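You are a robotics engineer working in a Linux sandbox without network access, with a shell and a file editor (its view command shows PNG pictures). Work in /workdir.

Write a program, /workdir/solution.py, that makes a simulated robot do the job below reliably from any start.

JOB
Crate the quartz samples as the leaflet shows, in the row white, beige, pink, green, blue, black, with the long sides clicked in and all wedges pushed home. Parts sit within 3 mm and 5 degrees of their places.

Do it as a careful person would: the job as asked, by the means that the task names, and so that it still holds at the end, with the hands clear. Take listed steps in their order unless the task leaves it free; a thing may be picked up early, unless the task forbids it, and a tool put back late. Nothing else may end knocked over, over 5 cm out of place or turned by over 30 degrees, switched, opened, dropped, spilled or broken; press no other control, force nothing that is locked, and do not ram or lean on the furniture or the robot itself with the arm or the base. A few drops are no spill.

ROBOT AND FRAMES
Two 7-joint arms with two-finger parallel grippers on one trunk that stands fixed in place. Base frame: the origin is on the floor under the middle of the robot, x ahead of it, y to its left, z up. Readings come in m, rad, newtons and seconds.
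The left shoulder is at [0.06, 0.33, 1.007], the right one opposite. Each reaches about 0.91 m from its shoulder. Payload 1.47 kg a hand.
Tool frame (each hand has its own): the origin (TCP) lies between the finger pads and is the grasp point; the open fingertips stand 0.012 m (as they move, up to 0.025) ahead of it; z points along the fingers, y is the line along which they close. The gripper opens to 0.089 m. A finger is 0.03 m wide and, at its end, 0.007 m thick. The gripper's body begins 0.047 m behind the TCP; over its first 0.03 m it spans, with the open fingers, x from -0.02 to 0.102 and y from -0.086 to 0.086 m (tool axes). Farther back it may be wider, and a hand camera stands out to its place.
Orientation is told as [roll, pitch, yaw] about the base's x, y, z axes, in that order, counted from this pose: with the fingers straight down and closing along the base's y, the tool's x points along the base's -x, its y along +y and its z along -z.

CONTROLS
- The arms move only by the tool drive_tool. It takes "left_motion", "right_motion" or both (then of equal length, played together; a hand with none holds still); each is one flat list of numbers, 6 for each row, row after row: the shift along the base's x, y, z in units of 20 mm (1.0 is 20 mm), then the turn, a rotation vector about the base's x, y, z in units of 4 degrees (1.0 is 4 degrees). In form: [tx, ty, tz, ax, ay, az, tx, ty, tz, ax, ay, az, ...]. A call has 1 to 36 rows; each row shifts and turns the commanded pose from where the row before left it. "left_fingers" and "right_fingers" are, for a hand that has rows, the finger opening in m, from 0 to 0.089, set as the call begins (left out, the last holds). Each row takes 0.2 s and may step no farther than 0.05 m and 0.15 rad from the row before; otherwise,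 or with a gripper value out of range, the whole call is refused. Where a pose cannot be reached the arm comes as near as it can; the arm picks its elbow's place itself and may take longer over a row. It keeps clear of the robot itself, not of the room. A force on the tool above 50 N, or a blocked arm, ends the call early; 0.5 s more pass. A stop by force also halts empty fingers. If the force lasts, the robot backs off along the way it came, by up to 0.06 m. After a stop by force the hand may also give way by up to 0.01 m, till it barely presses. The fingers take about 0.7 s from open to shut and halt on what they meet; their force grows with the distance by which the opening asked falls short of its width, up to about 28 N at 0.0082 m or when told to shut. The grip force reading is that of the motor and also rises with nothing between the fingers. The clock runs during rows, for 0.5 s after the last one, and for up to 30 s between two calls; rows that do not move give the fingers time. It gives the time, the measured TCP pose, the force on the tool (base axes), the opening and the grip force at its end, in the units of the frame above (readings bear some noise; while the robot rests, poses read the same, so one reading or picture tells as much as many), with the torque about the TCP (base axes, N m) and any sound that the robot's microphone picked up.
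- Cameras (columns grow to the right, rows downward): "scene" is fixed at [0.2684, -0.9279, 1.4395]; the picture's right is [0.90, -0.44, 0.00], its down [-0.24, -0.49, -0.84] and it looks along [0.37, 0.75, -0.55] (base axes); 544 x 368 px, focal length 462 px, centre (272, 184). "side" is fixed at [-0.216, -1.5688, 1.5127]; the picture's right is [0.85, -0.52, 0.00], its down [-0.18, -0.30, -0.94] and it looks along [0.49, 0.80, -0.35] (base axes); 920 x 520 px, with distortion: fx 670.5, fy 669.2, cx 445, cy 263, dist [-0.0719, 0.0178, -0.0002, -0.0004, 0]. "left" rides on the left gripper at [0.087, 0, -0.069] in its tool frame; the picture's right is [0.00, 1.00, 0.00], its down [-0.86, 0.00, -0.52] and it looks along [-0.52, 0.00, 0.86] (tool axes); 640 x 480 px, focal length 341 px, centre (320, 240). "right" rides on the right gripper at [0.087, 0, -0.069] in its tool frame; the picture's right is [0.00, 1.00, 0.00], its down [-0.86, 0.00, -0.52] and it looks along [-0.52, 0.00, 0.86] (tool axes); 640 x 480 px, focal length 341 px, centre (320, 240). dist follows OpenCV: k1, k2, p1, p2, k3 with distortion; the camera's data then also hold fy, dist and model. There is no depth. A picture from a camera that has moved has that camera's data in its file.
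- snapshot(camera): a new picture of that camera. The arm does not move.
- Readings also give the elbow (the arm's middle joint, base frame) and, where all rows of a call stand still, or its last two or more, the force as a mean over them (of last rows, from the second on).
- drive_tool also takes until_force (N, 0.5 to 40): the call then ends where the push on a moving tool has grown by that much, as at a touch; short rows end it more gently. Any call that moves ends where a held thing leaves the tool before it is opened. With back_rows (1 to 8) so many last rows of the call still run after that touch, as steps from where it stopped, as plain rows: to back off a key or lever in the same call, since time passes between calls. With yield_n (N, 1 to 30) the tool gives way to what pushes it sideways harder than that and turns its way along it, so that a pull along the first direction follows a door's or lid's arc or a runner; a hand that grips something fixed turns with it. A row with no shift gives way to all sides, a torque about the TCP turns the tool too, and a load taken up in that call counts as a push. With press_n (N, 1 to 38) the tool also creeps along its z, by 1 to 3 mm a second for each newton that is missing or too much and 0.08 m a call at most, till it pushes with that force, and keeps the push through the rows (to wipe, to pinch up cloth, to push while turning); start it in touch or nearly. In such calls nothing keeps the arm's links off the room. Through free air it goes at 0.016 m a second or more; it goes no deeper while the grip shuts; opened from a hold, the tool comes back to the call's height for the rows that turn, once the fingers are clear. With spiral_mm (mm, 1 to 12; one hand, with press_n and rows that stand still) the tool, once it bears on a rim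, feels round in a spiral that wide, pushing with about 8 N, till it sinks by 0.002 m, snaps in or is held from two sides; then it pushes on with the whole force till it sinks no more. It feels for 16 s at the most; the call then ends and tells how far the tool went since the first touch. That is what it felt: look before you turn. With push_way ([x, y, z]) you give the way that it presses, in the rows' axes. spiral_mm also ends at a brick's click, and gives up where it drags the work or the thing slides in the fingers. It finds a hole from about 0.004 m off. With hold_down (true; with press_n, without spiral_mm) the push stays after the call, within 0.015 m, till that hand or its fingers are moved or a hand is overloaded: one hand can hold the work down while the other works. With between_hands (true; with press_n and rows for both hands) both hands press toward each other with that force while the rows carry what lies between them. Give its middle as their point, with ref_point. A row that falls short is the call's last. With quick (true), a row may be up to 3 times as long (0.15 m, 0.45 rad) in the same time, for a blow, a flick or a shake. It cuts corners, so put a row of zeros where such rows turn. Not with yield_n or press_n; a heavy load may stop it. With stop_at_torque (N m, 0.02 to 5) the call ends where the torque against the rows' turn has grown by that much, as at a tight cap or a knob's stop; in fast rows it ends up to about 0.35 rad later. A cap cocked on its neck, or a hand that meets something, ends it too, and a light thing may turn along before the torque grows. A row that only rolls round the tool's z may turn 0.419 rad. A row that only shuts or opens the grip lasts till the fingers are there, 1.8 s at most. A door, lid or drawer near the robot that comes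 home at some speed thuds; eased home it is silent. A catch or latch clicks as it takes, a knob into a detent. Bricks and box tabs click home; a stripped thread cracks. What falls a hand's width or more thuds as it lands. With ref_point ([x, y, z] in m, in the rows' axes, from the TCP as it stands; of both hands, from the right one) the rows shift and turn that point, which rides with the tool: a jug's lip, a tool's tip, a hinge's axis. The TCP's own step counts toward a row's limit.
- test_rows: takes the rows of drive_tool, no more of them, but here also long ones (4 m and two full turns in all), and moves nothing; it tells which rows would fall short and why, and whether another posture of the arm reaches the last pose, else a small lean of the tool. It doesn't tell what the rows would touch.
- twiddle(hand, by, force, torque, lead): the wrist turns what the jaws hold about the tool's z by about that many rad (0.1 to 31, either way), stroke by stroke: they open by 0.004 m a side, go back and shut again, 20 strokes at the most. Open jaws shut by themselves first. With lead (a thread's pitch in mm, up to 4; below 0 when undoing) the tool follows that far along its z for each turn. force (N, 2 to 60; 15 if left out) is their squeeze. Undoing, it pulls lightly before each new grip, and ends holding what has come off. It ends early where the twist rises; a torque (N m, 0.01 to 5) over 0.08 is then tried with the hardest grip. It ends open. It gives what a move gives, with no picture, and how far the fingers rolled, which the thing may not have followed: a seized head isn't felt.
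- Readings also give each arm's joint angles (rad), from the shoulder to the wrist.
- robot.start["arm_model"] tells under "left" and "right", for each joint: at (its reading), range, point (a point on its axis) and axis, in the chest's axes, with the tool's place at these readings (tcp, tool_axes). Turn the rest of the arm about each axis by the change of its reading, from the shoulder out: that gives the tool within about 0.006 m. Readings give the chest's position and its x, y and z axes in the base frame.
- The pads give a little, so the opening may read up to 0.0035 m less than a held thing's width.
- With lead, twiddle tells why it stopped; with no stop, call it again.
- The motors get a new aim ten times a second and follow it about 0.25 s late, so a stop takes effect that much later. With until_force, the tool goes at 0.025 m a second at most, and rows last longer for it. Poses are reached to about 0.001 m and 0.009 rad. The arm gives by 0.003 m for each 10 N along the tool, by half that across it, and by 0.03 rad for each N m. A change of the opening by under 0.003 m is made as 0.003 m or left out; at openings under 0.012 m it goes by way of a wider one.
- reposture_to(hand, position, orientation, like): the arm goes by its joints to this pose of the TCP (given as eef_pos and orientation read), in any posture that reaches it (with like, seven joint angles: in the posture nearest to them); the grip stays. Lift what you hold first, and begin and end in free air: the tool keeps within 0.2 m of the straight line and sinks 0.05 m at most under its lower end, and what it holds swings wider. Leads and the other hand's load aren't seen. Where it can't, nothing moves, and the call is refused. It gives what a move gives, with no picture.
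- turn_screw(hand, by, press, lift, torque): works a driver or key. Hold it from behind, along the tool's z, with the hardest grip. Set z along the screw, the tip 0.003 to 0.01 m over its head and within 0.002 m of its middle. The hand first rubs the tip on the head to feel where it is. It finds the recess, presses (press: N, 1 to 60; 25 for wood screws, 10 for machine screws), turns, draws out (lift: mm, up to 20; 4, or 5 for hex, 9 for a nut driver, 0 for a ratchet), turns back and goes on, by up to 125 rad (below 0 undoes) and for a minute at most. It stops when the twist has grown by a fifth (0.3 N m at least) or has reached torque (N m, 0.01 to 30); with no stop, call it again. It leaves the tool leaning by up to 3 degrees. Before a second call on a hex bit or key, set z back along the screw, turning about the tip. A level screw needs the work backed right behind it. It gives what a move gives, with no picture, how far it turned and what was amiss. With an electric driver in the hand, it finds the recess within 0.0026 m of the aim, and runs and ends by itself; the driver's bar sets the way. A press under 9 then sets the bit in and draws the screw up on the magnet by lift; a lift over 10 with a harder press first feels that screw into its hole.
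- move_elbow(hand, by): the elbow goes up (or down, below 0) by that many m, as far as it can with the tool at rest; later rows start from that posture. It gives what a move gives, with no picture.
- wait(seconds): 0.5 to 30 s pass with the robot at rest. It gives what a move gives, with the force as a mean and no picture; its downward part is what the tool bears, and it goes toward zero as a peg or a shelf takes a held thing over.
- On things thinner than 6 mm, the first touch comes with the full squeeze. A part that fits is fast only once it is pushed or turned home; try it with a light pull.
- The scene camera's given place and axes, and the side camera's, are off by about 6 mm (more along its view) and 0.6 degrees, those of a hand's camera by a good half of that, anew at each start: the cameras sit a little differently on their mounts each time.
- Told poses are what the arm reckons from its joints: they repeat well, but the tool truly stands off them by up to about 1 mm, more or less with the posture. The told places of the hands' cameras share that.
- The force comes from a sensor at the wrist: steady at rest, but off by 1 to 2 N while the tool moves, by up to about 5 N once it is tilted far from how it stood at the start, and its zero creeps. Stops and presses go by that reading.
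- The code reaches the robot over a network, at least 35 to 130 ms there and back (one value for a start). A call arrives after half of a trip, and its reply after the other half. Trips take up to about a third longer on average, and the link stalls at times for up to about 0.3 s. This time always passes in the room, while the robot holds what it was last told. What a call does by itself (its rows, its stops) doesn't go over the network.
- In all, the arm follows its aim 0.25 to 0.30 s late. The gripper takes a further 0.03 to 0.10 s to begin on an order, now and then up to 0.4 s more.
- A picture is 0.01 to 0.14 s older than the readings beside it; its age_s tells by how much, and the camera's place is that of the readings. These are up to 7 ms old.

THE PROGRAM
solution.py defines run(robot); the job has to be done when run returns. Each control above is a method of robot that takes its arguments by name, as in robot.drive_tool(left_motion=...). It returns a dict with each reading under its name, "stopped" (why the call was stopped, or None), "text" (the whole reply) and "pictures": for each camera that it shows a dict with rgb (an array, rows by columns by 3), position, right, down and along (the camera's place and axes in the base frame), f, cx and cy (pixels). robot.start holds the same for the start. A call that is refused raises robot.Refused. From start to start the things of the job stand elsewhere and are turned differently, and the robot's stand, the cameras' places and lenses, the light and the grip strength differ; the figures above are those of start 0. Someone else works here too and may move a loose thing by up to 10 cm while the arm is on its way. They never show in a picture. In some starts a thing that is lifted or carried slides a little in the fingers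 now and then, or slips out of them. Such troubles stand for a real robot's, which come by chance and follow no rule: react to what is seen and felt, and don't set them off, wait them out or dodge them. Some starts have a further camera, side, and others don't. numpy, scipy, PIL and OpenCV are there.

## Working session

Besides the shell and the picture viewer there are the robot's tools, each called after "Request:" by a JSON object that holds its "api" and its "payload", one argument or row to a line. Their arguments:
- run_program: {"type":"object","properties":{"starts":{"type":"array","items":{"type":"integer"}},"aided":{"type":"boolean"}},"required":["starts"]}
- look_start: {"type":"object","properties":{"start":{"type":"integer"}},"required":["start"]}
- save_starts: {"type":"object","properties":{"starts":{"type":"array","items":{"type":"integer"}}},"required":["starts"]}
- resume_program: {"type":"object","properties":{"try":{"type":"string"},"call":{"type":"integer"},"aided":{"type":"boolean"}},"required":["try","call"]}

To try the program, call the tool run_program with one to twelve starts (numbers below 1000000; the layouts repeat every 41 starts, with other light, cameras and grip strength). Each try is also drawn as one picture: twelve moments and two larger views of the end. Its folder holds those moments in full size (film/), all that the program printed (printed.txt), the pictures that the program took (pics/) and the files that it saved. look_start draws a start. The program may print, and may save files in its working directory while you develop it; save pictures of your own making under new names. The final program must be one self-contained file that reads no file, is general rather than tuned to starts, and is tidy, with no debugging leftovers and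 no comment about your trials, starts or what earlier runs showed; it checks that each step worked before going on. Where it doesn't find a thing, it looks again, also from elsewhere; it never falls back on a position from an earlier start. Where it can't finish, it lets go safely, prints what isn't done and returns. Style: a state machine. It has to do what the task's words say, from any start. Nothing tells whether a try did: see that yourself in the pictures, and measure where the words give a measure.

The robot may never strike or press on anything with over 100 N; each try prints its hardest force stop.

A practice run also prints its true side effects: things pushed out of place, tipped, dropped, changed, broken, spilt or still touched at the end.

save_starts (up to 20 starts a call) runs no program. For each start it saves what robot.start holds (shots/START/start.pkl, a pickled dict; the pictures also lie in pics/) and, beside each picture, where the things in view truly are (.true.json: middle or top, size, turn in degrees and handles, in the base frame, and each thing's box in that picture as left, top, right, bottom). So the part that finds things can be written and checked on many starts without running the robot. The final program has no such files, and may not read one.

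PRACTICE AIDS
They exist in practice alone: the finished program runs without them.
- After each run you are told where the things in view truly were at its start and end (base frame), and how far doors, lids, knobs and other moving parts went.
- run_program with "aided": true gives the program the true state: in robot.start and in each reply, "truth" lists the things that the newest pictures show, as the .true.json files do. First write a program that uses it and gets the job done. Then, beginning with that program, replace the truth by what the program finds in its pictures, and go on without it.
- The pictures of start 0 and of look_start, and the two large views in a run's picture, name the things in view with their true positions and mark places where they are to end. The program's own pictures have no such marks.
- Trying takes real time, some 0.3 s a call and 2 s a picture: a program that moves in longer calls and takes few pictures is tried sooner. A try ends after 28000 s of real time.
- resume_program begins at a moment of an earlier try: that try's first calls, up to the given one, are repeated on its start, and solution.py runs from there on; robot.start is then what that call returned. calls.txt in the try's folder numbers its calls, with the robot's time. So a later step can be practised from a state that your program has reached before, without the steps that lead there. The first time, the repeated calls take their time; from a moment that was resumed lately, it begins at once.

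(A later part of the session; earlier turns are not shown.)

```bash
cd /workdir; cat src/c_vision.py
```

```text
# --------------------------------------------------------------------------
# Vision
# --------------------------------------------------------------------------

class Picture:
    """One picture, with the camera's told pose and its arm's correction to it."""

    def __init__(self, data, arm, blinds):
        self.rgb = np.asarray(data["rgb"])
        self.height, self.width = self.rgb.shape[:2]
        self.told = np.eye(4)
        self.told[:3, :3] = Rotation.from_matrix(np.c_[data["right"], data["down"], data["along"]]).as_matrix()
        self.told[:3, 3] = data["position"]
        self.focal = data["f"]
        self.centre = np.array([data["cx"], data["cy"]]) - 0.5
        self.arm, self.blinds = arm, blinds
        self.smooth = cv2.GaussianBlur(self.rgb.astype(np.float32), (0, 0), 0.8)
        self.smooth /= np.percentile(self.smooth[::4, ::4].mean(2), 85)

    def red(self):
        red, green, blue = self.smooth.transpose(2, 0, 1)
        return red - green - np.maximum(green - blue, 0) > 0.26 * red + 0.02

    def blue(self):
        return self.smooth[..., 2] > 1.1 * self.smooth[..., 0] + 0.02

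    def paper(self):
        return (self.smooth[..., 2] > 0.78 * self.smooth[..., 0]) & (self.smooth[..., 2] > 0.5)

    @property
    def pose(self):
        return shifted(self.told @ self.arm.mount, self.arm.bias)

    @property
    def eye(self):
        return self.pose[:3, 3]

    def project(self, points, pose=None):
        """Pixels and depths of points in the base frame."""
        local = apply(inverse(self.pose if pose is None else pose), points)
        return local[..., :2] / np.maximum(local[..., 2:], 1e-3) * self.focal + self.centre, local[..., 2]

    def contains(self, points, border=3):
        pixels, depth = self.project(points)
        return (depth > 0.02) & np.all((pixels >= border) & (pixels <= np.array([self.width, self.height]) - 1 - border), -1)

    def shows(self, points, obstacles):
        """Which points are in the frame and hidden neither by the obstacles nor by the robot."""
        seen = self.contains(points)
        seen[seen] = ~Boxes.joined([obstacles, self.blinds]).hide(self.eye, points[seen])
        return seen

    def on_level(self, pixels, height):
        """Where the rays through pixels meet a level plane."""
        pixels = np.atleast_2d(pixels)
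        rays = np.c_[(pixels - self.centre) / self.focal, np.ones(len(pixels))] @ self.pose[:3, :3].T
        return self.eye + rays * (height - self.eye[2]) / np.minimum(rays[:, 2:], -1e-3)

    def sample(self, pixels):
        """Colours at a two-dimensional array of pixels."""
        return cv2.remap(self.smooth, pixels.astype(np.float32), None, cv2.INTER_LINEAR, borderMode=cv2.BORDER_REPLICATE)

    def values(self, layer, points, obstacles):
        """What one of the picture's layers holds at those of the points that it shows."""
        columns, rows = np.round(self.project(points[self.shows(points, obstacles)])[0]).astype(int).T
        return getattr(self, layer)[rows, columns]


def visible_edges(picture, shape, pose, obstacles):
    """Indices of the shape's edge points that a picture should show."""
    points = apply(pose, shape.points)
    to_eye = unit(apply(inverse(pose), picture.eye) - shape.points)
    facing = np.einsum("nkj,nj->nk", shape.normals, to_eye).max(1) > 0.02
    across = np.abs((to_eye * shape.tangents).sum(1)) < 0.97
    index = np.nonzero(facing & across)[0]
    solid = Boxes.joined([obstacles, shape.boxes.grown(-0.25 * MM).at(pose)])
    return index[picture.shows(points[index], solid)]


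def edge_lines(picture, shape, pose, index):
    """Pixels of edge points, and unit normals of their edges in the picture."""
    pixels = picture.project(apply(pose, shape.points[index]))[0]
    along = unit(picture.project(apply(pose, shape.points[index] + MM * shape.tangents[index]))[0] - pixels)
    return pixels, np.c_[-along[:, 1], along[:, 0]]


def edge_strengths(picture, pixels, normals, span):
    """Strength of the edges that run the right way, every half pixel across each line."""
    offsets = np.arange(-span - 1.5, span + 1.51, 0.5)
    grid = pixels[:, None] + offsets[:, None] * normals[:, None]
    along = np.c_[normals[:, 1], -normals[:, 0]][:, None]
    before, middle, after = (picture.sample(grid + k * along) for k in (-1.0, 0.0, 1.0))
    profile = (before + middle + after) / 3
    across = np.linalg.norm(profile[:, 4:] - profile[:, :-4], axis=2)
    slant = np.linalg.norm(after - before, axis=2)[:, 2:-2]
    return offsets[2:-2], np.maximum(across - slant, 0)


def nearest_edges(picture, pixels, normals, span, faint=0.035):
    """For each line the offset of the likeliest edge across it, and its strength (0: none)."""
    offsets, strength = edge_strengths(picture, pixels, normals, span)
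    left, middle, right = strength[:, :-2], strength[:, 1:-1], strength[:, 2:]
    peaks = (middle >= left) & (middle > right) & (middle > faint)
    appeal = peaks * np.sqrt(np.minimum(middle, 0.4)) * np.exp(-(offsets[1:-1] / span) ** 2)
    rows, best = np.arange(len(pixels)), appeal.argmax(1)
    left, middle, right = left[rows, best], middle[rows, best], right[rows, best]
    finer = 0.25 * (left - right) / np.minimum(left - 2 * middle + right, -1e-6)
    return offsets[1:-1][best] + finer, middle * peaks[rows, best]


@dataclass
class Fit:
    pose: np.ndarray
    share: float           # of the visible edge points, the share that lie on an edge
    count: int             # edge points that should be visible
    doubt: np.ndarray      # standard deviations of the six freedoms


def fit_edges(shape, guess, pictures, obstacles, slack, spans=(6, 4, 2.5, 1.5, 1.5), pivot=None, anchor=None):
    """Move a shape till its edges lie on those of the pictures.

    slack gives, in the shape's axes, how far (mm) and by how much (degrees) it may
    be off the anchor pose; a zero fixes that freedom.
    """
    pivot = frame(shape.middle if pivot is None else pivot)
    anchor = guess if anchor is None else anchor
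    slack = np.maximum(np.array(slack, float) * np.repeat([MM, DEG], 3), 1e-7)
    pose, share, count, matrix = guess, 0.0, 0, np.diag(slack ** -2)
    for turn, span in enumerate(spans):
        if turn in (0, 2):
            indices = [visible_edges(picture, shape, pose, obstacles) for picture in pictures]
        rows, misses, strengths = [], [], []
        for picture, index in zip(pictures, indices):
            if not len(index):
                continue
            pixels, normals = edge_lines(picture, shape, pose, index)
            miss, strength = nearest_edges(picture, pixels, normals, span)
            to_camera = inverse(picture.pose) @ pose
            local = apply(to_camera, shape.points[index])
            pull = np.c_[normals, -(normals * local[:, :2]).sum(1) / local[:, 2]] * picture.focal / local[:, 2:]
            pull = pull @ to_camera[:3, :3]
            rows.append(np.c_[pull, np.cross(shape.points[index] - pivot[:3, 3], pull)])
            misses.append(miss)
            strengths.append(strength)
        if not rows:
            return Fit(guess, 0.0, 0, slack)
        rows, misses, strengths = np.concatenate(rows), np.concatenate(misses), np.concatenate(strengths)
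        drift, step = offset_from(anchor @ pivot, pose @ pivot), np.zeros(6)
        for _ in range(5):
            weights = np.minimum(strengths / 0.15, 1) / (1 + ((misses - rows @ step) / (0.35 * span)) ** 2) ** 2
            matrix = (rows.T * weights) @ rows + np.diag(slack ** -2)
            step = np.linalg.solve(matrix, (rows.T * weights) @ misses - drift / slack ** 2)
        pose = pose @ pivot @ frame(step[:3], step[3:]) @ inverse(pivot)
        share = np.mean(np.minimum(strengths / 0.08, 1) * np.exp(-((misses - rows @ step) / 1.0) ** 2))
        count = len(misses)
    return Fit(pose, float(share), count, np.sqrt(np.diag(np.linalg.inv(matrix))))


def calibrate(arm, pictures, station, obstacles):
    """Find how an arm's camera sits on its mount, and the base, from pictures of the base."""
    prior = np.repeat([4 * MM, 0.4 * DEG], 3)
    mount = offset_from(np.eye(4), arm.mount)
    for _ in range(2):
        seen = []
        for picture in pictures:
            fit = fit_edges(BASE, station, [picture], obstacles, (10, 10, 5, 1, 1, 2), (14, 9, 5, 3, 2, 1.5))
            if fit.share < 0.55:
                continue
            index = visible_edges(picture, BASE, fit.pose, obstacles)
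            pixels, normals = edge_lines(picture, BASE, fit.pose, index)
            miss, strength = nearest_edges(picture, pixels, normals, 1.5)
            good = strength > 0.06
            seen.append((picture, BASE.points[index][good], (pixels + miss[:, None] * normals)[good], normals[good]))
        if len(seen) < 3:
            return None

        def misses(values, start=station, seen=seen):
            base, camera = start @ frame(values[:3], (0, 0, values[3])), frame(values[4:7], values[7:])
            errors = [((picture.project(apply(base, points), picture.told @ camera)[0] - found) * normals).sum(1)
                      for picture, points, found, normals in seen]
            return np.concatenate(errors + [values[4:] / prior])

        values = least_squares(misses, np.r_[np.zeros(4), mount], loss="soft_l1", f_scale=0.5, x_scale=MM).x
        station, mount = station @ frame(values[:3], (0, 0, values[3])), values[4:]
        arm.mount = frame(mount[:3], mount[3:])
    return station


def skin_values(pictures, layer, shape, pose, obstacles, boxes=slice(None)):
    """A layer's values on the visible faces of some of a shape's boxes."""
    solid = Boxes.joined([obstacles.grown(MM), shape.boxes.at(pose)])
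    points = apply(pose, shape.skin[boxes].reshape(-1, 3))
    return np.concatenate([picture.values(layer, points, solid) for picture in pictures])


def edge_map(pictures, plane, obstacles):
    """Strength and doubled direction of the edges that the pictures agree on in a level plane."""
    total, views = np.zeros((3,) + plane.shape[:2], np.float32), np.zeros(plane.shape[:2], np.float32)
    coarse = plane[::3, ::3]
    for picture in pictures:
        seen = picture.shows(coarse.reshape(-1, 3), obstacles).reshape(coarse.shape[:2]).astype(np.uint8)
        if not seen.any():
            continue
        seen = cv2.resize(cv2.erode(seen, np.ones((2, 2))), views.shape[::-1], interpolation=cv2.INTER_NEAREST)
        view = cv2.GaussianBlur(picture.sample(picture.project(plane)[0]), (0, 0), 0.8)
        dx, dy = cv2.Sobel(view, -1, 1, 0) / 8, cv2.Sobel(view, -1, 0, 1) / 8
        tensor = np.array([dx * dx + dy * dy, dx * dx - dy * dy, 2 * dx * dy]).sum(3)
        total += tensor / (tensor[0] + 0.0006) * seen
        views += seen
    return total[1:] / np.maximum(views, 1)


def outline_matches(shape, rest, pictures, region, obstacles, yaws, count, cell=0.002):
    """Poses at which the outline of a shape's top face best matches the pictures.

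    rest is the shape's pose on a level floor; region is x0, x1, y0, y1 and that floor's height.
    """
    points, normals = apply(rest, shape.points), shape.normals @ rest[:3, :3].T
    upward = normals[..., 2].max(1) > 0.99
    levels, counts = np.unique(points[upward, 2].round(4), return_counts=True)
    level = levels[counts >= 0.8 * counts.max()].max()
    on_top = upward & (np.abs(points[:, 2] - level) < 1e-4)
    points, (tx, ty, _) = points[on_top, :2], (shape.tangents[on_top] @ rest[:3, :3].T).T

    x0, x1, y0, y1, floor = region
    xs, ys = np.meshgrid(np.arange(x0, x1, cell), np.arange(y0, y1, cell))
    pad = int(np.linalg.norm(points, axis=1).max() / cell) + 2
    edges = edge_map(pictures, np.dstack([xs, ys, np.full(xs.shape, floor + level)]), obstacles)
    edges = np.pad(edges, ((0, 0), (pad, pad), (pad, pad)))
    best, best_yaw = np.zeros(xs.shape, np.float32), np.zeros(xs.shape)
    for yaw in yaws:
        score = np.zeros(xs.shape, np.float32)
        cells = np.round(points @ frame(rotvec=(0, 0, yaw))[:2, :2].T / cell).astype(int) + pad
        for (i, j), angle in zip(cells, 2 * (np.arctan2(ty, tx) + yaw)):
            window = edges[:, j:j + xs.shape[0], i:i + xs.shape[1]]
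            score -= math.cos(angle) * window[0] + math.sin(angle) * window[1]
        best_yaw[score > best] = yaw
        best = np.maximum(best, score)
    found = []
    for _ in range(count):
        j, i = np.unravel_index(best.argmax(), best.shape)
        found.append(frame((xs[j, i], ys[j, i], floor), (0, 0, best_yaw[j, i])) @ rest)
        best[np.hypot(xs - xs[j, i], ys - ys[j, i]) < 0.02] = 0
    return found


def slack_on_floor(pose, shift, turn):
    """Slack for a fit in which a part slides and turns on a level floor."""
    upright = np.abs(pose[2, :3]) > 0.7
    return np.r_[np.where(upright, 0.7, shift), np.where(upright, turn, 0.5)]


def red_patches(picture, floor, obstacles):
    """Where on a floor the wedge-sized red patches are that no known thing accounts for."""
    _, labels, stats, _ = cv2.connectedComponentsWithStats(picture.red.astype(np.uint8))
    patches = []
    for label in np.nonzero(stats[1:, 4] > 25)[0] + 1:
        pixels = np.argwhere(labels == label)[:, ::-1]
        sample = picture.on_level(pixels[::max(1, len(pixels) // 150)], floor + 9 * MM)
        free = sample[~obstacles.hide(picture.eye, sample)]
        if len(free) > 0.2 * len(sample):
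            area = len(pixels) * len(free) / len(sample) * (picture.project(free.mean(0))[1] / picture.focal) ** 2
            if 120 < area / MM ** 2 < 2600 and np.linalg.norm(free - free.mean(0), axis=1).max() < 0.07:
                patches.append(free)
    return patches


def wedge_matches(patch, picture, rest, floor, obstacles):
    """The two poses, both resting as given, at which a wedge best covers a red patch and nothing else."""
    beyond = picture.eye + 1.5 * (patch - picture.eye)
    scored = []
    for yaw in np.arange(0, 360, 15) * DEG:
        pose = frame((0, 0, floor), (0, 0, yaw)) @ rest
        centre = apply(pose, np.array([10, 0, 8.5]) * MM)
        pose = shifted(pose, picture.on_level(picture.project(patch)[0].mean(0), centre[2])[0] - centre)
        red = skin_values([picture], "red", WEDGE.shape, pose, obstacles)
        covered = WEDGE.shape.boxes.at(pose).hide(picture.eye, beyond).mean()
        scored.append((covered * red.sum() / max(len(red), 1), pose))
    scored.sort(key=lambda match: -match[0])
    best = scored[0][1]
    return [best, next(pose for _, pose in scored if np.linalg.norm(step_between(best, pose)[1]) > 1)]


def find_leaflet(pictures, station):
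    """The leaflet's pose, by the lower edge of its white sheet; None if it doesn't show."""
    xs, ys = np.meshgrid(np.arange(0, 400, 4), np.arange(-700, 300, 4))
    points = apply(station, np.dstack([xs, ys, np.full(xs.shape, BENCH_Z + 13)]).reshape(-1, 3) * MM)
    white, views = np.zeros((2, len(points)), np.float32)
    for picture in pictures:
        seen = picture.contains(points)
        seen[seen] = ~picture.blinds.hide(picture.eye, points[seen])
        columns, rows = np.round(picture.project(points[seen])[0]).astype(int).T
        white[seen] += 2.0 * picture.paper[rows, columns] - 1
        views[seen] += 1
    white = (white / np.maximum(views, 1)).reshape(xs.shape)
    best = (0.3, None)
    for yaw in range(-30, 31, 2):
        kernel = np.zeros((131, 81), np.float32)
        for across, reach, weight in ((5, 250, -1), (5, 210, 2), (-9, 250, -1)):
            for x, y, _ in apply(spot(0, 0, 0, yaw), [(across, along, 0) for along in range(-reach, reach + 1, 10)]):
                kernel[65 + round(y / 4), 40 + round(x / 4)] += weight / 100
        score = cv2.filter2D(white, -1, kernel, borderType=cv2.BORDER_CONSTANT)
        score[:, :25] = 0
        if score.max() > best[0]:
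            best = (score.max(), spot(xs.flat[score.argmax()], ys.flat[score.argmax()], BENCH_Z, yaw))
    return None if best[1] is None else station @ best[1] @ LEAFLET_LEAN
```

```bash
cd /workdir; cat src/d_arm.py src/e_scene.py
```

```text
# --------------------------------------------------------------------------
# An arm
# --------------------------------------------------------------------------

class Arm:
    """Moves one arm and keeps its latest readings."""

    def __init__(self, robot, name):
        self.robot, self.name = robot, name
        self.side = 1 if name == "left" else -1
        chest = np.array(robot.start["chest axes"]).T
        self.shoulder = robot.start["chest position"] + chest @ robot.start["arm_model"][name]["point"][0]
        self.mount = np.eye(4)     # correction to its camera's told pose
        self.bias = np.zeros(3)    # correction to all its told positions
        self.parking = tool_pose([0.55, self.side * 0.56, 1.07, 0, -0.05, np.pi + self.side * 0.4])
        self.held, self.grasp = None, None
        self.read(robot.start)

    def read(self, reply):
        self.pose = frame(reply[f"{self.name}_eef_pos"] + self.bias)
        self.pose[:3, :3] = Rotation.from_euler("xyz", reply[f"{self.name}_orientation"]).as_matrix() @ HAND_DOWN
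        self.width = reply[f"{self.name}_grip_width"]
        self.force = np.array(reply[f"{self.name}_force"])
        self.joints = np.array(reply[f"{self.name}_joint angles"])
        self.stopped, self.text = reply["stopped"], reply["text"]

    def shift_readings(self, shift):
        self.bias, self.pose = self.bias + shift, shifted(self.pose, shift)

    def play(self, rows, fingers=None, **options):
        """Run rows of shifts and turns; tell whether they ran to their end."""
        rows = np.array(rows) / np.repeat([0.02, 4 * DEG], 3)
        if fingers is not None:
            options[f"{self.name}_fingers"] = float(np.clip(fingers, 0, WIDE_OPEN))
        for first in range(0, len(rows), 36):
            motion = {f"{self.name}_motion": rows[first:first + 36].ravel().tolist()}
            self.read(self.robot.drive_tool(**motion, **options))
            if self.stopped:
                return False
        return True

    def follow(self, poses, pace=0.04, rest=0, **options):
        """Go through poses in straight steps."""
        rows = []
        for start, end in itertools.pairwise([self.pose, *poses]):
            shift, turn = step_between(start, end)
            count = int(max(np.linalg.norm(shift), 0.29 * np.linalg.norm(turn)) / pace) + 1
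            rows += [np.r_[shift, turn] / count] * count
        return self.play(rows + [np.zeros(6)] * rest, **options)

    def rest(self, rows=2, **options):
        return self.play(np.zeros((rows, 6)), **options)

    def nudge(self, shift, **options):
        return self.follow([shifted(self.pose, shift)], **options)

    def reposture(self, goal):
        """Go to a pose by the joints, in the posture that leaves them the most room."""
        orientation = Rotation.from_matrix(goal[:3, :3] @ HAND_DOWN).as_euler("xyz")
        self.read(self.robot.reposture_to(hand=self.name, position=(goal[:3, 3] - self.bias).tolist(),
                                          orientation=orientation.tolist(), like=EASY_POSTURE.tolist()))

    def raise_elbow(self):
        """An elbow that has drifted sideways would swing the shoulder round to its stop."""
        if abs(self.joints[2]) > 30 * DEG:
            self.read(self.robot.move_elbow(hand=self.name, by=0.15))

    def is_twisted(self):
        """Whether the joints have drifted from the posture that the plans count on."""
        return abs(self.joints[2]) > 70 * DEG or abs(self.side * self.joints[6] - self.roll(self.pose)) > np.pi

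    def is_at(self, goal, within=4 * MM):
        shift, turn = step_between(self.pose, goal)
        return np.linalg.norm(shift) < within and np.linalg.norm(turn) < 10 * within

    def stretch(self, pose):
        """Distance from the shoulder to the wrist that a tool pose asks for."""
        axis = pose[:3, 2]
        way = pose[:3, 3] - WRIST_BEHIND * axis - self.shoulder
        along = way @ axis
        return math.hypot(math.sqrt(max(way @ way - along ** 2, 0)) - WRIST_ASIDE, along)

    def bearing(self, pose):
        way = pose[:3, 3] - WRIST_BEHIND * pose[:3, 2] - self.shoulder
        return math.atan2(way[1], way[0])

    def coordinates(self, pose):
        """Position, lean and heading; the heading is unwrapped as the last joint turns."""
        x, y, z = pose[:3, 2]
        lean = np.array([y, -x, 0]) * math.atan2(math.hypot(x, y), -z) / max(math.hypot(x, y), 1e-9)
        heading = yaw_of(frame(rotvec=-lean)[:3, :3] @ pose[:3, :3] @ HAND_DOWN)
        bearing = self.bearing(pose)
        return np.r_[pose[:3, 3], lean[:2], bearing + (heading - bearing) % (2 * np.pi)]

    def roll(self, pose):
        """Turn of the last joint from the middle of its range."""
        return self.coordinates(pose)[5] - self.bearing(pose) - np.pi

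    def reaches(self, pose, stretch=FULL_STRETCH):
        return (0.27 < self.stretch(pose) < stretch and pose[0, 3] > 0.24 and self.side * pose[1, 3] > -0.3
                and abs(self.roll(pose)) < FULL_ROLL)

    def limbs(self, pose):
        """Boxes for the wrist and the forearm at a tool pose."""
        wrist = pose[:3, 3] - WRIST_BEHIND * pose[:3, 2]
        back = unit(self.shoulder + 0.1 * UP - wrist)
        aside = unit(np.array([-back[1], back[0], 0]))
        axes = np.array([back, aside, np.cross(back, aside)]).T
        return Boxes(np.array([wrist + 0.03 * back, wrist + 0.2 * back]), np.array([axes, axes]),
                     np.array([(0.08, 0.09, 0.055), (0.12, 0.06, 0.05)]))

    def boxes(self, pose=None, hand=None):
        pose = self.pose if pose is None else pose
        hand = hand_boxes(self.width) if hand is None else hand
        return Boxes.joined([hand.at(pose), self.limbs(pose)])


def tool_pose(coordinates):
    pose = frame(coordinates[:3], (coordinates[3], coordinates[4], 0)) @ frame(rotvec=(0, 0, coordinates[5]))
    pose[:3, :3] = pose[:3, :3] @ HAND_DOWN
    return pose


# --------------------------------------------------------------------------
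# Routes
# --------------------------------------------------------------------------

class Router:
    """Finds a way between two tool poses that is in reach and clear of things."""
    SCALE = np.array([1, 1, 1, 0.25, 0.25, 0.15])
    MARGIN = 0.014

    def __init__(self, arm, hand, obstacles, start, goal):
        self.arm, self.hand, self.obstacles = arm, hand, obstacles
        self.ends = [arm.coordinates(start), arm.coordinates(goal)]
        self.end_gaps = [self.gap(start), self.gap(goal)]
        self.stretch = max(FULL_STRETCH, arm.stretch(start), arm.stretch(goal)) + 0.5 * MM
        self.roll = max(FULL_ROLL, abs(arm.roll(start)), abs(arm.roll(goal))) + 3 * DEG
        self.random = np.random.default_rng(0)

    def gap(self, pose):
        return self.arm.boxes(pose, self.hand).clearance(self.obstacles, 0.04)

    def distance(self, a, b):
        return np.linalg.norm((a - b) * self.SCALE, axis=-1)

    def room(self, point):
        """Clearance beyond what is asked for here; less is asked close to either end."""
        pose = tool_pose(point)
        if (not 0.25 < self.arm.stretch(pose) < self.stretch or point[0] < 0.22
                or abs(point[5] - self.arm.bearing(pose) - np.pi) > self.roll):
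            return -1
        asked = min(gap - 0.5 * MM + 0.2 * max(self.distance(point, end) - 0.025, 0)
                    for gap, end in zip(self.end_gaps, self.ends))
        return self.gap(pose) - min(asked, self.MARGIN)

    def advance(self, a, b):
        """The share of the straight way from a to b that is free."""
        length, done, ahead = max(self.distance(a, b), 1e-9), 0.0, 0.0
        while done < 1:
            room = self.room(a + ahead * (b - a))
            if room < 0:
                break
            done, ahead = ahead, min(1.0, ahead + max(0.8 * room, 0.005) / length)
        return done

    def is_free(self, way):
        return all(self.advance(a, b) == 1 for a, b in itertools.pairwise(way))

    def over_the_top(self):
        start, goal = self.ends
        for height in max(start[2], goal[2]) + np.array([0, 0.025, 0.05, 0.08, 0.11, 0.15]):
            way = [start, np.r_[start[:2], height, start[3:]], np.r_[goal[:2], height, goal[3:]], goal]
            if self.is_free(way):
                return way
        return None

    def grow_trees(self, rounds):
        """Two random trees, one from each end, that grow till they meet."""
        trees = [[(end, None)] for end in self.ends]

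        def extend(tree, target):
            nearest = int(self.distance(np.array([point for point, _ in tree]), target).argmin())
            origin = tree[nearest][0]
            share = self.advance(origin, target)
            if share < 1 and share * self.distance(origin, target) < 0.01:
                return 0
            tree.append((origin + (share if share == 1 else 0.85 * share) * (target - origin), nearest))
            return share

        def branch(tree, index=-1):
            point, parent = tree[index]
            return [point] + ([] if parent is None else branch(tree, parent))

        for turn in range(rounds):
            own, other = trees[turn % 2], trees[1 - turn % 2]
            target = own[self.random.integers(len(own))][0] + self.random.uniform(0.2, 1) * (
                self.random.normal((-0.02, 0, 0.07, 0, -0.1, 0), (0.07, 0.09, 0.05, 0.15, 0.15, 0.2)))
            if np.hypot(*target[3:5]) < 65 * DEG and extend(own, target) and extend(other, own[-1][0]) == 1:
                return branch(trees[0])[::-1] + branch(trees[1])[1:]
        return None

    def shortened(self, way):
        short, index = [way[0]], 0
        while index < len(way) - 1:
            index = next(k for k in range(len(way) - 1, index, -1) if k == index + 1 or self.is_free([way[index], way[k]]))
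            short.append(way[index])
        return short

    def find(self, rounds=400):
        """Tool poses 0.2 s apart, slower near things and at corners; None if there is no way."""
        way = self.ends if self.is_free(self.ends) else self.over_the_top() or self.grow_trees(rounds)
        if way is None:
            return None
        poses = []
        for a, b in itertools.pairwise(self.shortened(way)):
            length = max(np.linalg.norm((b - a)[:3]), 0.29 * (np.linalg.norm((b - a)[3:5]) + abs((b - a)[5])), 1e-9)
            done, pace = 0.0, 0.004
            while done < length:
                gap = self.gap(tool_pose(a + done / length * (b - a)))
                pace = min(np.clip(1.3 * gap, 0.01, 0.038), pace + 0.012, 0.012 + 0.5 * (length - done))
                done = min(length, done + pace)
                poses.append(tool_pose(a + done / length * (b - a)))
            poses.append(poses[-1])
        return poses


# --------------------------------------------------------------------------
# What is where
# --------------------------------------------------------------------------

@dataclass(eq=False)
class Part:
    kind: Kind
    pose: np.ndarray
    colour: str = ""
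    sunk: float = 0        # lift in mm that frees it from what it stands in
    seated: bool = False
    fetched: bool = False

    @property
    def boxes(self):
        return self.kind.shape.boxes.at(self.pose)

    @property
    def middle(self):
        return apply(self.pose, self.kind.shape.middle)

    @property
    def upright(self):
        return self.pose[2, 2] > 0.95


@dataclass(eq=False)
class Seat:
    kind: Kind
    place: np.ndarray      # from the middle of the base's top
    colour: str = ""
    part: Part = None
    tries: int = 0

    def __str__(self):
        x, y = self.place[:2, 3]
        where = ["far"] * int(x > 0) + ["near"] * int(x < 0) + ["left"] * int(y > 0) + ["right"] * int(y < 0)
        return " ".join(([self.colour] if self.colour else where) + [self.kind.name])

    def takes(self, part):
        return part.kind is self.kind and part.colour == self.colour

    def poses(self, crate):
        """The poses in which a part sits rightly here."""
        return [crate @ self.place @ spot(0, 0, 0, yaw) for yaw in ((0,) if self.kind is WEDGE else (0, 180))]

    def entry(self, crate):
        """The way from the seat to where a part waits before it goes in."""
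        if self.kind is WEDGE:
            return (crate @ self.place)[:3, :3] @ np.array([-WEDGE.sunk_in - 6, 0, 3]) * MM
        return (self.kind.sunk_in + 10) * MM * UP


def leaflet_steps():
    """The seats, in the leaflet's order."""
    return ([Seat(COMB, spot(x, 0, -11, 90)) for x in (26, -26)]
            + [Seat(SAMPLE, spot(0, 82.5 - 33 * k, 8), colour) for k, colour in enumerate(ROW)]
            + [Seat(SIDE, spot(x, 0, -11, 90)) for x in (53.5, -53.5)]
            + [Seat(END, spot(0, y, 0)) for y in (-104.5, 104.5)]
            + [Seat(BATTEN, spot(x, 0, 89, 90)) for x in (26, -26)]
            + [Seat(LID, spot(0, 0, 104, 90))]
            + [Seat(WEDGE, spot(x, y, 113, yaw)) for x, yaw in ((70, 180), (-70, 0)) for y in (-55, 55)])


@dataclass
class Scene:
    station: np.ndarray    # where the base stood at first; the stands are fixed round it
    crate: np.ndarray      # where it stands now
    parts: list
    leaflet: np.ndarray = None
    surveyed: bool = False

    def at(self, x, y, z):
        return apply(self.station, np.array([x, y, z]) * MM)

    @property
    def bench(self):
        return self.at(0, 0, BENCH_Z)[2]

    def region(self, x, y, half_depth, half_width):
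        x, y, _ = self.at(x, y, 0)
        return max(x - half_depth, self.at(-290, 0, 0)[0]), x + half_depth, y - half_width, y + half_width

    def solids(self, *without):
        sets = [BENCH.at(self.station), STANDS.at(self.station), BASE.boxes.at(self.crate)]
        if self.leaflet is not None:
            sets.append(LEAFLET.boxes.at(self.leaflet))
        return Boxes.joined(sets + [part.boxes for part in self.parts if part not in without])

    def obstacles(self, *without):
        """What the hands keep clear of; before the survey, all the room that things might take."""
        return self.solids(*without) if self.surveyed else UNSURVEYED.at(self.station)

    def move_crate(self, pose):
        for part in self.parts:
            if part.seated:
                part.pose = pose @ inverse(self.crate) @ part.pose
        self.crate = pose

    def fit_crate(self, pictures, slack=(1.5, 1.5, 0.7, 0, 0, 0.7), spans=(6, 4, 2.5, 1.5, 1.5)):
        """Fit the base together with the parts that sit in it without play."""
        tight = [part for part in self.parts if part.seated and part.kind in (COMB, SIDE, END, LID)]
        shape = Assembly([(BASE, np.eye(4))] + [(part.kind.shape, inverse(self.crate) @ part.pose) for part in tight])
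        others = Boxes.joined([STANDS.at(self.station)] + [part.boxes for part in self.parts if part not in tight])
        return fit_edges(shape, self.crate, pictures, others, slack, spans)

    def foreseen(self, seats, kind):
        """The scene as it will be when the turn of a kind of part has come."""
        earlier = list(itertools.takewhile(lambda seat: seat.kind is not kind, seats))
        used = {seat.kind for seat in earlier}
        return replace(self, parts=[part for part in self.parts if part.kind not in used]
                       + [Part(seat.kind, self.crate @ seat.place, seated=True) for seat in earlier])


def find_base(pictures):
    """The base's pose from the picture that shows it best; None if none does."""
    fits = []
    for picture in pictures:
        for guess in outline_matches(BASE, np.eye(4), [picture], BASE_REGION, Boxes.of([]), np.arange(-20, 21, 2) * DEG, 2):
            fits.append(fit_edges(BASE, guess, [picture], Boxes.of([]), (10, 10, 3, 0, 0, 3)))
    best = max(fits, key=lambda fit: fit.share * fit.count)
    return best.pose if best.share > 0.65 and best.count > 70 else None


def colour_of(part, pictures, scene):
    """A sample's colour as a share of the base's; None if it doesn't show."""
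    shares = []
    top = apply(scene.crate, np.array([(x, y, 0) for x in (-68, 0, 68) for y in range(-120, 121, 20)]) * MM)
    for picture in pictures:
        wood = picture.values("smooth", top, scene.solids().grown(-0.5 * MM))
        if len(wood) > 3:
            shares += list(skin_values([picture], "smooth", SAMPLE.shape, part.pose, scene.solids(part)) / np.median(wood, 0))
    return np.median(shares, 0) if len(shares) > 8 else None


def name_colours(scene, pictures):
    """Share out the colours that no sample has yet among the samples that have none."""
    unnamed = [part for part in scene.parts if part.kind is SAMPLE and not part.colour]
    names = [name for name in ROW if name not in [part.colour for part in scene.parts]]
    if len(unnamed) == len(names) == 1:
        unnamed[0].colour = names[0]
        return
    seen = [(part, colour) for part in unnamed if (colour := colour_of(part, pictures, scene)) is not None]
    if seen:
        ratios = np.log([[colour / ROW[name] for name in names] for _, colour in seen])
        for row, column in zip(*linear_sum_assignment(ratios.var(2) + 0.1 * ratios.mean(2) ** 2)):
            seen[row][0].colour = names[column]


def is_room_for(part, scene):
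    return part.boxes.clearance(scene.solids(part)) > -2.5 * MM


def find_in_stands(kind, scene, pictures):
    """Add the parts of a kind that stand in their stands."""
    expected = [Part(kind, scene.station @ stand, sunk=22) for stand in STANDS_OF.get(kind, ())]
    expected = [part for part in expected if is_room_for(part, scene)]
    scene.parts += expected
    for part in expected:
        fit = fit_edges(kind.shape, part.pose, pictures, scene.solids(part), (3, 1, 0.7, 1, 0, 0.7))
        print("   stand", kind.name, round(fit.share, 2), fit.count)  # DEV
        if fit.share < 0.4 or fit.count < 20:
            scene.parts.remove(part)


def find_wedges(scene, pictures, floor, region):
    """Add the wedges that lie on a floor."""
    x0, x1, y0, y1 = region
    for picture in pictures:
        for patch in red_patches(picture, floor, scene.solids().grown(3 * MM)):
            middle, solids = patch.mean(0), scene.solids()
            if not (x0 < middle[0] < x1 and y0 < middle[1] < y1) or solids.grown(3 * MM).hide(picture.eye, patch).mean() > 0.5:
                continue
            near = [other for other in pictures if other.contains(middle)]
            fits = [fit_edges(WEDGE.shape, guess, near, solids, slack_on_floor(guess, 4, 10))
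                    for rest in WEDGE.resting_poses() for guess in wedge_matches(patch, picture, rest, floor, solids)]
            fit = max(fits, key=lambda fit: fit.share + 0.05 * (fit.pose[2, 2] > 0.9))
            red, part = skin_values(near, "red", WEDGE.shape, fit.pose, solids), Part(WEDGE, fit.pose)
            if fit.share > 0.5 and red.sum() > max(0.5 * len(red), 10) and is_room_for(part, scene):
                scene.parts.append(part)


def find_by_outline(kind, scene, pictures, floor, region, count):
    """Add up to so many parts of a kind that lie on a floor."""
    solids, fits = scene.solids(), []
    yaws = np.arange(0, 180 if kind in (BATTEN, LID, SAMPLE) else 360, 1.5 if kind is BATTEN else 2) * DEG
    rests = kind.resting_poses()
    for rest in rests[:1] if kind is BATTEN else rests:
        for guess in outline_matches(kind.shape, rest, pictures, (*region, floor), solids.grown(2 * MM), yaws, 2 * count + 1):
            fits.append(fit_edges(kind.shape, guess, pictures, solids, slack_on_floor(guess, 4, 2)))
    for fit in sorted(fits, key=lambda fit: -fit.share):
        part = Part(kind, fit.pose)
        if count and fit.share > 0.5 and fit.count > 0.3 * len(kind.shape.points) and is_room_for(part, scene):
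            print("   found", kind.name, round(fit.share, 2), fit.count)  # DEV
            scene.parts.append(part)
            count -= 1


def forget_moved(scene, pictures):
    """Drop the parts, other than those in the crate, that the pictures show to be gone."""
    for part in [part for part in scene.parts if not part.seated and not part.sunk]:
        fit = fit_edges(part.kind.shape, part.pose, pictures, scene.solids(part), slack_on_floor(part.pose, 3, 3))
        if fit.count > 0.3 * len(part.kind.shape.points):
            if fit.share < 0.45:
                scene.parts.remove(part)
            else:
                part.pose = fit.pose


def find_missing(scene, pictures, region, kinds):
    """Look for all that is missing of some kinds: first as parts are laid out, then as they may have fallen."""
    def missing(kind):
        return KIT[kind] - sum(part.kind is kind for part in scene.parts)

    for kind in kinds:
        if missing(kind):
            find_in_stands(kind, scene, pictures)
    floors = [(scene.bench, region), (scene.at(0, 0, 0)[2], scene.region(0, 0, 0.1, 0.15))]
    if any(part.kind is LID and part.seated for part in scene.parts):
        floors.append((scene.at(0, 0, 113)[2], floors[1][1]))
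    for (floor, area), kind in itertools.product(floors, kinds):
        if missing(kind) and kind is WEDGE:
            find_wedges(scene, pictures, floor, area)
        elif missing(kind):
            find_by_outline(kind, scene, pictures, floor, area, missing(kind))
    name_colours(scene, pictures)


def viewpoints(arm, target, distances, stretch=0.62):
    """Tool poses in reach from which the camera has the target in the clear part of its picture."""
    way = target - arm.shoulder
    bearing = math.atan2(way[1], way[0])
    turn = frame(rotvec=(0, 0, bearing))[:3, :3]
    poses = []
    for roll, outward, aside in itertools.product(range(-144, 145, 36), (-20, 0, 12, 24, 36, 50), (0, -22, 22)):
        lean = turn @ np.array([aside, -outward, 0]) * DEG
        pose = tool_pose(np.r_[0, 0, 0, lean[:2], bearing + np.pi + roll * DEG])
        for distance in distances:
            view = shifted(pose, target - apply(pose @ CAMERA_IN_TOOL, distance * unit(np.array([0, -0.22, 1]))))
            if arm.reaches(view, stretch):
                poses.append(view)
    return poses


def slope_of_view(pose, target):
    """Angle of the camera's line of sight from the vertical."""
    return math.acos(unit((pose @ CAMERA_IN_TOOL)[:3, 3] - target)[2])
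```

```bash
cd /workdir; cat src/f_plan.py src/y_dev.py tools/build.sh; ls runs runs/013_start3 | head -80
```

```text
# --------------------------------------------------------------------------
# Planning a grasp
# --------------------------------------------------------------------------

AWKWARD = 4.5              # a plan that costs more is better split in two


@dataclass
class Grip:
    pose: np.ndarray       # of the tool in the part's frame, once the fingers are shut
    width: float
    cost: float
    nudge: np.ndarray      # how the fingers move the part as they shut
    span: float            # what the part takes up between the fingers before that


def grip_pose(place, top, floor, turn, width):
    """The tool, turned from straight down, with what its pads cover between floor and top centred over a place."""
    pose = np.eye(4)
    pose[:3, :3] = turn[:3, :3] @ HAND_DOWN
    tip = tip_ahead(width)
    lowest = apply(pose, [(x, y, tip) for x in (-0.013, 0.013) for y in (-width / 2 - 0.007, width / 2 + 0.007)])[:, 2].min()
    pad = apply(pose, [(x * MM, 0, tip - z * MM) for x in range(-13, 14, 2) for z in range(0, 38, 2)])
    covering = pad[pad[:, 2] <= max(lowest + top - floor, pad[:, 2].min())]
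    return shifted(pose, np.r_[place - covering.mean(0)[:2], floor - lowest])


def shows_an_end(shape, pose):
    """Whether the camera of a hand at this pose has one of a shape's two ends in its picture."""
    _, down, ahead = apply(inverse(pose @ CAMERA_IN_TOOL), [(x, 0, shape.high[2]) for x in (shape.low[0], shape.high[0])]).T
    return np.any(np.abs(down) < 0.67 * ahead)


@functools.cache
def upright_grips(kind):
    """Grips on an upright part's two faces, by which it can go into its seat."""
    grips, width = [], kind.thickness * MM
    for (along, top, floor, cost), tilt, yaw in itertools.product(kind.holds, range(-48, 49, 8), (0, 180)):
        pose = grip_pose((along * MM, 0), top * MM, floor * MM, frame(rotvec=(0, tilt * DEG, 0)) @ spot(0, 0, 0, yaw), width)
        if abs(tilt) <= kind.tilt and hand_boxes(width + 2 * MM).at(pose).clearance(kind.shape.boxes) > 0.9 * MM:
            cost += (tilt / 25) ** 2 + 1.5 * (kind is BATTEN and not shows_an_end(kind.shape, pose))
            grips += [Grip(pose, width, cost + abs(lean), turned_about(8 * MM * UP, (lean * DEG, 0, 0)), width)
                      for lean in kind.leans]
    return grips


@functools.cache
def fetching_grips(kind):
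    """Grips that only have to bring an upright part nearer: slanting, off its middle, and turning it as they shut."""
    grips = []
    for (x, y, top, floor, heading, width, cost), tilt, lean, twist in itertools.product(
            FETCHING_HOLDS[kind], range(-60, 61, 10), (0, -12, 12, -24, 24), range(-45, 46, 15)):
        span = (width + 30 * abs(math.sin(twist * DEG))) / math.cos(twist * DEG) + (top - floor) * abs(math.sin(lean * DEG))
        floor += (span + 10 - width) / 2 * abs(math.sin(lean * DEG))
        turn = spot(0, 0, 0, heading) @ frame(rotvec=(lean * DEG, 0, 0)) @ frame(rotvec=(0, tilt * DEG, 0))
        for yaw in (0, 180) if top - floor > 4 + width * abs(math.sin(lean * DEG)) and span < 80 else ():
            pose = grip_pose((x * MM, y * MM), top * MM, floor * MM, turn @ spot(0, 0, 0, yaw), width * MM)
            grips.append(Grip(pose, width * MM, cost + (tilt / 45) ** 2 + (lean / 14) ** 2 + (twist / 28) ** 2,
                              turned_about(np.array([x, y, 0]) * MM, (0, 0, twist * DEG)), span * MM))
    return grips


@dataclass
class Plan:
    arm: Arm
    part: Part
    grip: Grip
    opening: float         # of the fingers as they come down
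    run_up: np.ndarray     # from the pick to where the hand starts to come in
    goal: np.ndarray       # the part's pose at the end
    entry: np.ndarray      # from there to where it waits before it goes in
    cost: float
    seat: Seat = None

    @property
    def pick(self):
        return self.part.pose @ self.grip.nudge @ self.grip.pose


def lift_of(part, grip):
    """The shift that frees a part once it is gripped."""
    if part.kind is WEDGE and part.sunk:
        return -(part.sunk + 6) * MM * part.pose[:3, 0]
    return (part.sunk + 6) * MM * ((part.pose @ grip.nudge)[:3, 2] if part.sunk else UP)


def strain(arm, pose):
    """How awkward a tool pose is for the arm; infinite if it is out of reach."""
    if not arm.reaches(pose):
        return np.inf
    return (max(arm.stretch(pose) - 0.58, 0) / 0.04) ** 2 + (max(abs(arm.roll(pose)) / DEG - 115, 0) / 40) ** 2


def least_gap(arm, width, start, shift, obstacles):
    """The least clearance of the hand while it shifts from a pose."""
    hand, shares = hand_boxes(round(width, 4)), np.linspace(0, 1, math.ceil(np.linalg.norm(shift) / 0.015) + 1)
    return min(arm.boxes(shifted(start, share * shift), hand).clearance(obstacles, 0.01) for share in shares)


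def way_out(arm, pose, width, obstacles):
    """The best straight shift by which an open hand leaves a pose, and its clearance."""
    best = (None, -np.inf)
    for length, way in itertools.product((0.06, 0.04), (-pose[:3, 2], UP)):
        if arm.reaches(shifted(pose, length * way)):
            gap = least_gap(arm, width, pose, length * way, obstacles)
            if gap > best[1] + MM:
                best = (length * way, gap)
    return best


def tightness(gap):
    return np.inf if gap < 0.4 * MM else 2 * max(1 - gap / 0.004, 0) ** 2


def putting_cost(arm, place, entry, width, obstacles):
    """What the room for the hand costs while it brings a part in and leaves it."""
    cost = tightness(least_gap(arm, width, place, entry, obstacles))
    return cost if cost == np.inf else cost + tightness(way_out(arm, place, width + 0.005, obstacles)[1]) / 2


def plan_move(arms, part, goals, entry, grips, obstacles):
    """The easiest way to take a part to one of the goals, or None."""
    options = []
    for arm, grip in itertools.product(arms, grips):
        pick = part.pose @ grip.nudge @ grip.pose
        cost = grip.cost + strain(arm, pick)
        if cost < np.inf:
            cost += strain(arm, shifted(pick, lift_of(part, grip))) / 2
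            options.append((cost, len(options), arm, grip, pick))
    best, bound = None, np.inf
    for cost, _, arm, grip, pick in sorted(options):
        if cost >= bound:
            break
        if min(least_gap(arm, width, pick, np.zeros(3), obstacles) for width in (grip.span + 0.006, grip.width)) < 0.4 * MM:
            continue
        puts = [strain(arm, goal @ grip.pose) + strain(arm, shifted(goal, entry) @ grip.pose) / 2 + rank / len(goals) * (len(goals) > 2)
                for rank, goal in enumerate(goals)]
        if cost + min(puts, default=np.inf) >= bound:
            continue
        takes = []
        for extra, penalty in ((0.024, 0), (0.016, 0.1), (0.01, 0.4), (0.006, 1)):
            if not takes or penalty < min(takes)[0]:
                opening = min(grip.span + extra, WIDE_OPEN)
                run_up, gap = way_out(arm, pick, opening, obstacles)
                takes.append((penalty + tightness(gap), len(takes), opening, run_up))
        take, _, opening, run_up = min(takes)
        for index in np.argsort(puts):
            total = cost + take + puts[index]
            if total < bound:
                total += putting_cost(arm, goals[index] @ grip.pose, entry, grip.width, obstacles)
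            if total < bound:
                best, bound = Plan(arm, part, grip, opening, run_up, goals[index], entry, total), total
    return best


def plan_seating(scene, arms, part, seat):
    """The easiest way to take an upright part straight to a seat, or None."""
    if not part.upright:
        return None
    plan = plan_move(arms, part, seat.poses(scene.crate), seat.entry(scene.crate), upright_grips(part.kind),
                     scene.obstacles(part))
    return plan and replace(plan, seat=seat)


def match_up(scene, arms, parts, seats):
    """Plans that give as many of the seats as can be a part each, in the order of the seats."""
    plans = [[plan_seating(scene, arms, part, seat) for part in parts] for seat in seats]
    costs = np.array([[plan.cost if plan else 1000 for plan in row] for row in plans]).reshape(len(seats), len(parts))
    return [plans[row][column] for row, column in zip(*linear_sum_assignment(costs)) if plans[row][column]]


def free_spots(scene, later, part):
    """Upright poses on the bench with room round them, now and later; the handiest first."""
    now, later = (Boxes.joined([STANDS.at(scene.station), BASE.boxes.at(scene.crate)]
                               + [other.boxes for other in when.parts if other is not part]) for when in (scene, later))
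    now = Boxes.joined([now] + [LEAFLET.boxes.at(scene.leaflet) for _ in range(scene.leaflet is not None)])
    hand = Boxes.of([(-60, 60, -70, 70, 60, 300)])
    spots = []
    for x, y, yaw in itertools.product(range(-170, 131, 30), range(-480, 521, 25), range(0, 360, 45)):
        place = spot(x, y, BENCH_Z, yaw)
        pose = scene.station @ place
        if apply(place, part.kind.shape.corners)[:, 0].min() > -190 * MM and hand.at(pose).clearance(later) > 0:
            room = part.kind.shape.boxes.at(pose).clearance(now, 0.04)
            if room > 0.018:
                spots.append((0.1 * np.hypot(x + 40, y) * MM - room, len(spots), pose))
    return [pose for _, _, pose in sorted(spots)]


def plan_fetching(scene, later, arms, part, seat):
    """A way to move an upright part to a spot from which it can later go to its seat with ease, or None."""
    if not part.upright or part.kind not in FETCHING_HOLDS:
        return None
    spots = free_spots(scene, later, part)
    later = replace(later, parts=[other for other in later.parts if other is not part])
    plans = []
    for _ in range(6):
        plan = plan_move(arms, part, spots, 0.012 * UP, fetching_grips(part.kind), scene.obstacles(part))
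        if plan is None:
            break
        onward = plan_seating(later, arms, replace(part, pose=plan.goal), seat)
        if onward:
            plans.append(replace(plan, cost=plan.cost + onward.cost))
            if onward.cost < AWKWARD / 2:
                break
        spots = [pose for pose in spots if np.linalg.norm(offset_from(plan.goal, pose) * np.repeat([1, 0.2], 3)) > 0.1]
    return min(plans, key=lambda plan: plan.cost, default=None)

import pickle, time, base64, copy, zlib
np.set_printoptions(precision=2, suppress=True, linewidth=200)
class Spy:
    def __init__(s, robot, first=0):
        s.robot=robot; s.start=robot.start; s.Refused=robot.Refused; s.n=first; s.truth=robot.start.get('truth',[]); s.t0=time.time()
    def __getattr__(s, name):
        if name.startswith('__') or name=='robot': raise AttributeError(name)
        f=getattr(s.robot,name)
        def call(**kw):
            r=f(**kw); s.n+=1
            if 'truth' in r: s.truth=r['truth']
            if name=='drive_tool':
                h='left' if 'left_motion' in kw else 'right'
                opts=' '.join(f'{k.split("_")[-1]}={np.round(v,4)}' for k,v in kw.items() if not k.endswith('motion'))
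                extra=dict.fromkeys(l.split('; the commanded')[0].replace('the force on the tool changed by as much as was asked','FORCE').replace(' hand)',')') for l in r['text'].split('\n') if not l.startswith(('left_','right_','clock','chest')) and 'joints allow' not in l)
                print(f"   #{s.n} t={r['clock']} {h[0]} rows={len(kw[h+'_motion'])//6} {opts} pos={np.array(r[h+'_eef_pos'])*1000} F={r[h+'_force']} w={r[h+'_grip_width']*1000:.1f} g={r[h+'_grasp_force']} J={np.round(np.array(r[h+'_joint angles'])/DEG).astype(int)}", ' | '.join(extra))
            elif name in('reposture_to','move_elbow'): print(f"   #{s.n} t={r['clock']} {name} pos={np.array(r[kw['hand']+'_eef_pos'])*1000} {kw['hand']} J={np.round(np.array(r[kw['hand']+'_joint angles'])/DEG).astype(int)} {r['stopped']}")
            elif name!='snapshot': print(f"   #{s.n} {name} {kw if name!='test_rows' else r['text']}")
            return r
        return call
def mmdeg(v): return np.array(v)/np.repeat([MM,DEG],3)
def draw(pic,items,obst=None,k=2):
    im=cv2.resize(np.ascontiguousarray(pic.rgb[...,::-1]),None,fx=k,fy=k,interpolation=cv2.INTER_CUBIC)
    for it in items:
        shape,pose=it[:2]; col=it[2] if len(it)>2 else (0,255,0)
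        idx=visible_edges(pic,shape,pose,obst or Boxes.of([]))
        if len(idx):
            px,n=edge_lines(pic,shape,pose,idx)
            for p,nn in zip(px,n):
                t=np.array([nn[1],-nn[0]])*1.5; a=((p+0.5)*k-0.5+t)*16; b=((p+0.5)*k-0.5-t)*16
                cv2.line(im,tuple(a.astype(int)),tuple(b.astype(int)),col,1,cv2.LINE_AA,4)
    return im
def part_from_truth(t):
    c=np.array(t['centre']); n=t['name']; yaw=t['yaw']*DEG
    if 'wedge' in n:
        p=frame(c,(0,0,yaw+np.pi/2))@frame((-0.015,0,-0.010)); return Part(WEDGE,p)
    if 'batten' in n: return Part(BATTEN,frame(c,(0,0,yaw))@frame((0,0,-0.0075)))
    if 'lid' in n: return Part(LID,frame(c,(0,0,yaw))@frame((0,0,-0.0135)))

class Pk(pickle.Pickler):
    def persistent_id(s,o):
        if isinstance(o,Kind): return 'K'+o.name
        if isinstance(o,Spy): return 'robot'
class Upk(pickle.Unpickler):
    def persistent_load(s,i): return s.robot if i=='robot' else {k.name:k for k in (COMB,SAMPLE,SIDE,END,BATTEN,LID,WEDGE)}[i[1:]]
    def find_class(s,m,n): return globals()[n] if n in ('Arm','Scene','Part','Seat','Plan','Grip','Boxes') else super().find_class(m,n)
def freeze(o):
    import sys,types,io
    m=types.ModuleType('devmod'); sys.modules['devmod']=m
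    for c in (Arm,Scene,Part,Seat,Plan,Grip,Boxes): c.__module__='devmod'; setattr(m,c.__name__,c)
    f=io.BytesIO(); Pk(f).dump(o); return f.getvalue()
def thaw(b,robot):
    import io
    u=Upk(io.BytesIO(b)); u.robot=robot; return u.load()
def desc(pl):
    g=pl.grip; z=g.pose[:3,2]
    return f"{pl.seat or 'fetch '+pl.part.kind.name}: {pl.arm.name} tilt{np.degrees(np.arctan2(z[0],-z[2])):.0f} lean{np.degrees(np.arcsin(z[1])):.0f} tw{yaw_of(g.nudge)/DEG:.0f} x{g.pose[0,3]*1000:.0f} z{g.pose[2,3]*1000:.0f} open{pl.opening*1000:.0f} cost{pl.cost:.1f}"
class DevJob(Job):
    STATES='get_ready calibrate survey clear_the_way choose approach grip carry put_down lower click_in push_in release search recover inspect'.split()
    def __init__(s,robot):
        super().__init__(robot)
        for n in dir(Job):
            if n in s.STATES or n in getattr(Job,'MORE',()): setattr(s,n,s.wrap(n,getattr(s,n)))
    def wrap(s,n,f):
        def g():
            if n=='approach': print('=====',desc(s.plan),f'real {time.time()-s.robot.t0:.0f}')
            else: print('--',n)
            if n not in('get_ready','calibrate','survey'):
                d={k:v for k,v in s.__dict__.items() if not callable(v) and k not in('robot','pictures')}
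                s.robot.states.setdefault(s.robot.n,(n,freeze(d)))
            if n=='clear_the_way':
                for p in s.scene.parts:
                    if p.kind in FETCHING_HOLDS: print('     ',p.kind.name,np.round(p.pose[:3,3]*1000),round(yaw_of(p.pose)/DEG))
                print('     ',[p.colour for p in s.scene.parts if p.colour],'station',s.scene.station[:3,3]*1000)
            return f()
        g.__name__=n
        return g
    def debug(s,tag,pictures,part,guess,fit):
        print(f'   fit {tag}',mmdeg(offset_from(guess,fit.pose)).round(1),f'share {fit.share:.2f} n {fit.count} doubt',mmdeg(fit.doubt).round(1), *(['crate-station',mmdeg(offset_from(s.scene.station,fit.pose))[[0,1,2,5]].round(1)] if part is None else []))
        if part is not None:
            cv2.imwrite(f'ov_{s.robot.n:03d}.jpg',draw(pictures[0],[(part.kind.shape,fit.pose)]+[(BASE,s.scene.crate,(255,0,0))],Boxes.joined([s.scene.solids(part).grown(-0.0003)])),[1,80])
def dev_run(robot,state=None,cls=None,first=None):
    spy=Spy(robot); spy.states={}; job=(cls or DevJob)(spy); st=None
    if state:
        spy.n,name,b=pickle.loads(zlib.decompress(base64.b64decode(state)))
        job.__dict__.update(thaw(b,spy))
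        for a in job.arms: a.read(robot.start); a.parking=Arm(robot,a.name).parking if 'arm_model' in robot.start else tool_pose([0.55, a.side * 0.56, 1.07, 0, -0.05, np.pi + a.side * 0.4])
        st=getattr(job,first or name)
    try: job.run(st)
    finally: pickle.dump(spy.states,open('states.pkl','wb')); print('real',time.time()-spy.t0)
#!/bin/bash
# usage: build.sh [tail [run call]]
cd /workdir
if [ -z "$1" ]; then cat src/[a-x]_*.py | grep -v '# DEV$' | cat -s > solution.py
else cat src/[a-x]_*.py src/y_dev.py src/$1.py > solution.py; fi
if [ -n "$2" ]; then python3 - $2 $3 >> solution.py <<'PY'
import pickle,sys,zlib,base64
st=pickle.load(open(f'/workdir/runs/{sys.argv[1]}/states.pkl','rb')); n=int(sys.argv[2])
print("STATE='"+base64.b64encode(zlib.compress(pickle.dumps((n,*st[n])))).decode()+"'")
print('resume at',n,st[n][0],file=sys.stderr)
PY
fi
if [ -n "$4" ]; then echo "FIRST=\"$4\"" >> solution.py; fi
python3 -c "import ast;ast.parse(open('/workdir/solution.py').read())"; wc -l solution.py
runs:
003_start0
004_start8
005_start8
006_start8
007_start29
007_start8
008_start8
009_start12
009_start15
009_start18
009_start19
009_start22
009_start25
009_start3
009_start33
009_start34
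009_start36
010_start36
011_start3
012_start3
013_start3

runs/013_start3:
calls.txt
film
film.png
ov_081.jpg
ov_087.jpg
ov_092.jpg
ov_096.jpg
ov_102.jpg
ov_107.jpg
ov_111.jpg
ov_117.jpg
ov_122.jpg
ov_125.jpg
ov_131.jpg
ov_136.jpg
ov_138.jpg
ov_145.jpg
ov_150.jpg
ov_152.jpg
ov_158.jpg
ov_163.jpg
ov_167.jpg
ov_175.jpg
ov_186.jpg
ov_188.jpg
ov_196.jpg
ov_207.jpg
ov_222.jpg
ov_224.jpg
ov_230.jpg
ov_242.jpg
ov_254.jpg
pics
printed.txt
solution.py
states.pkl
```

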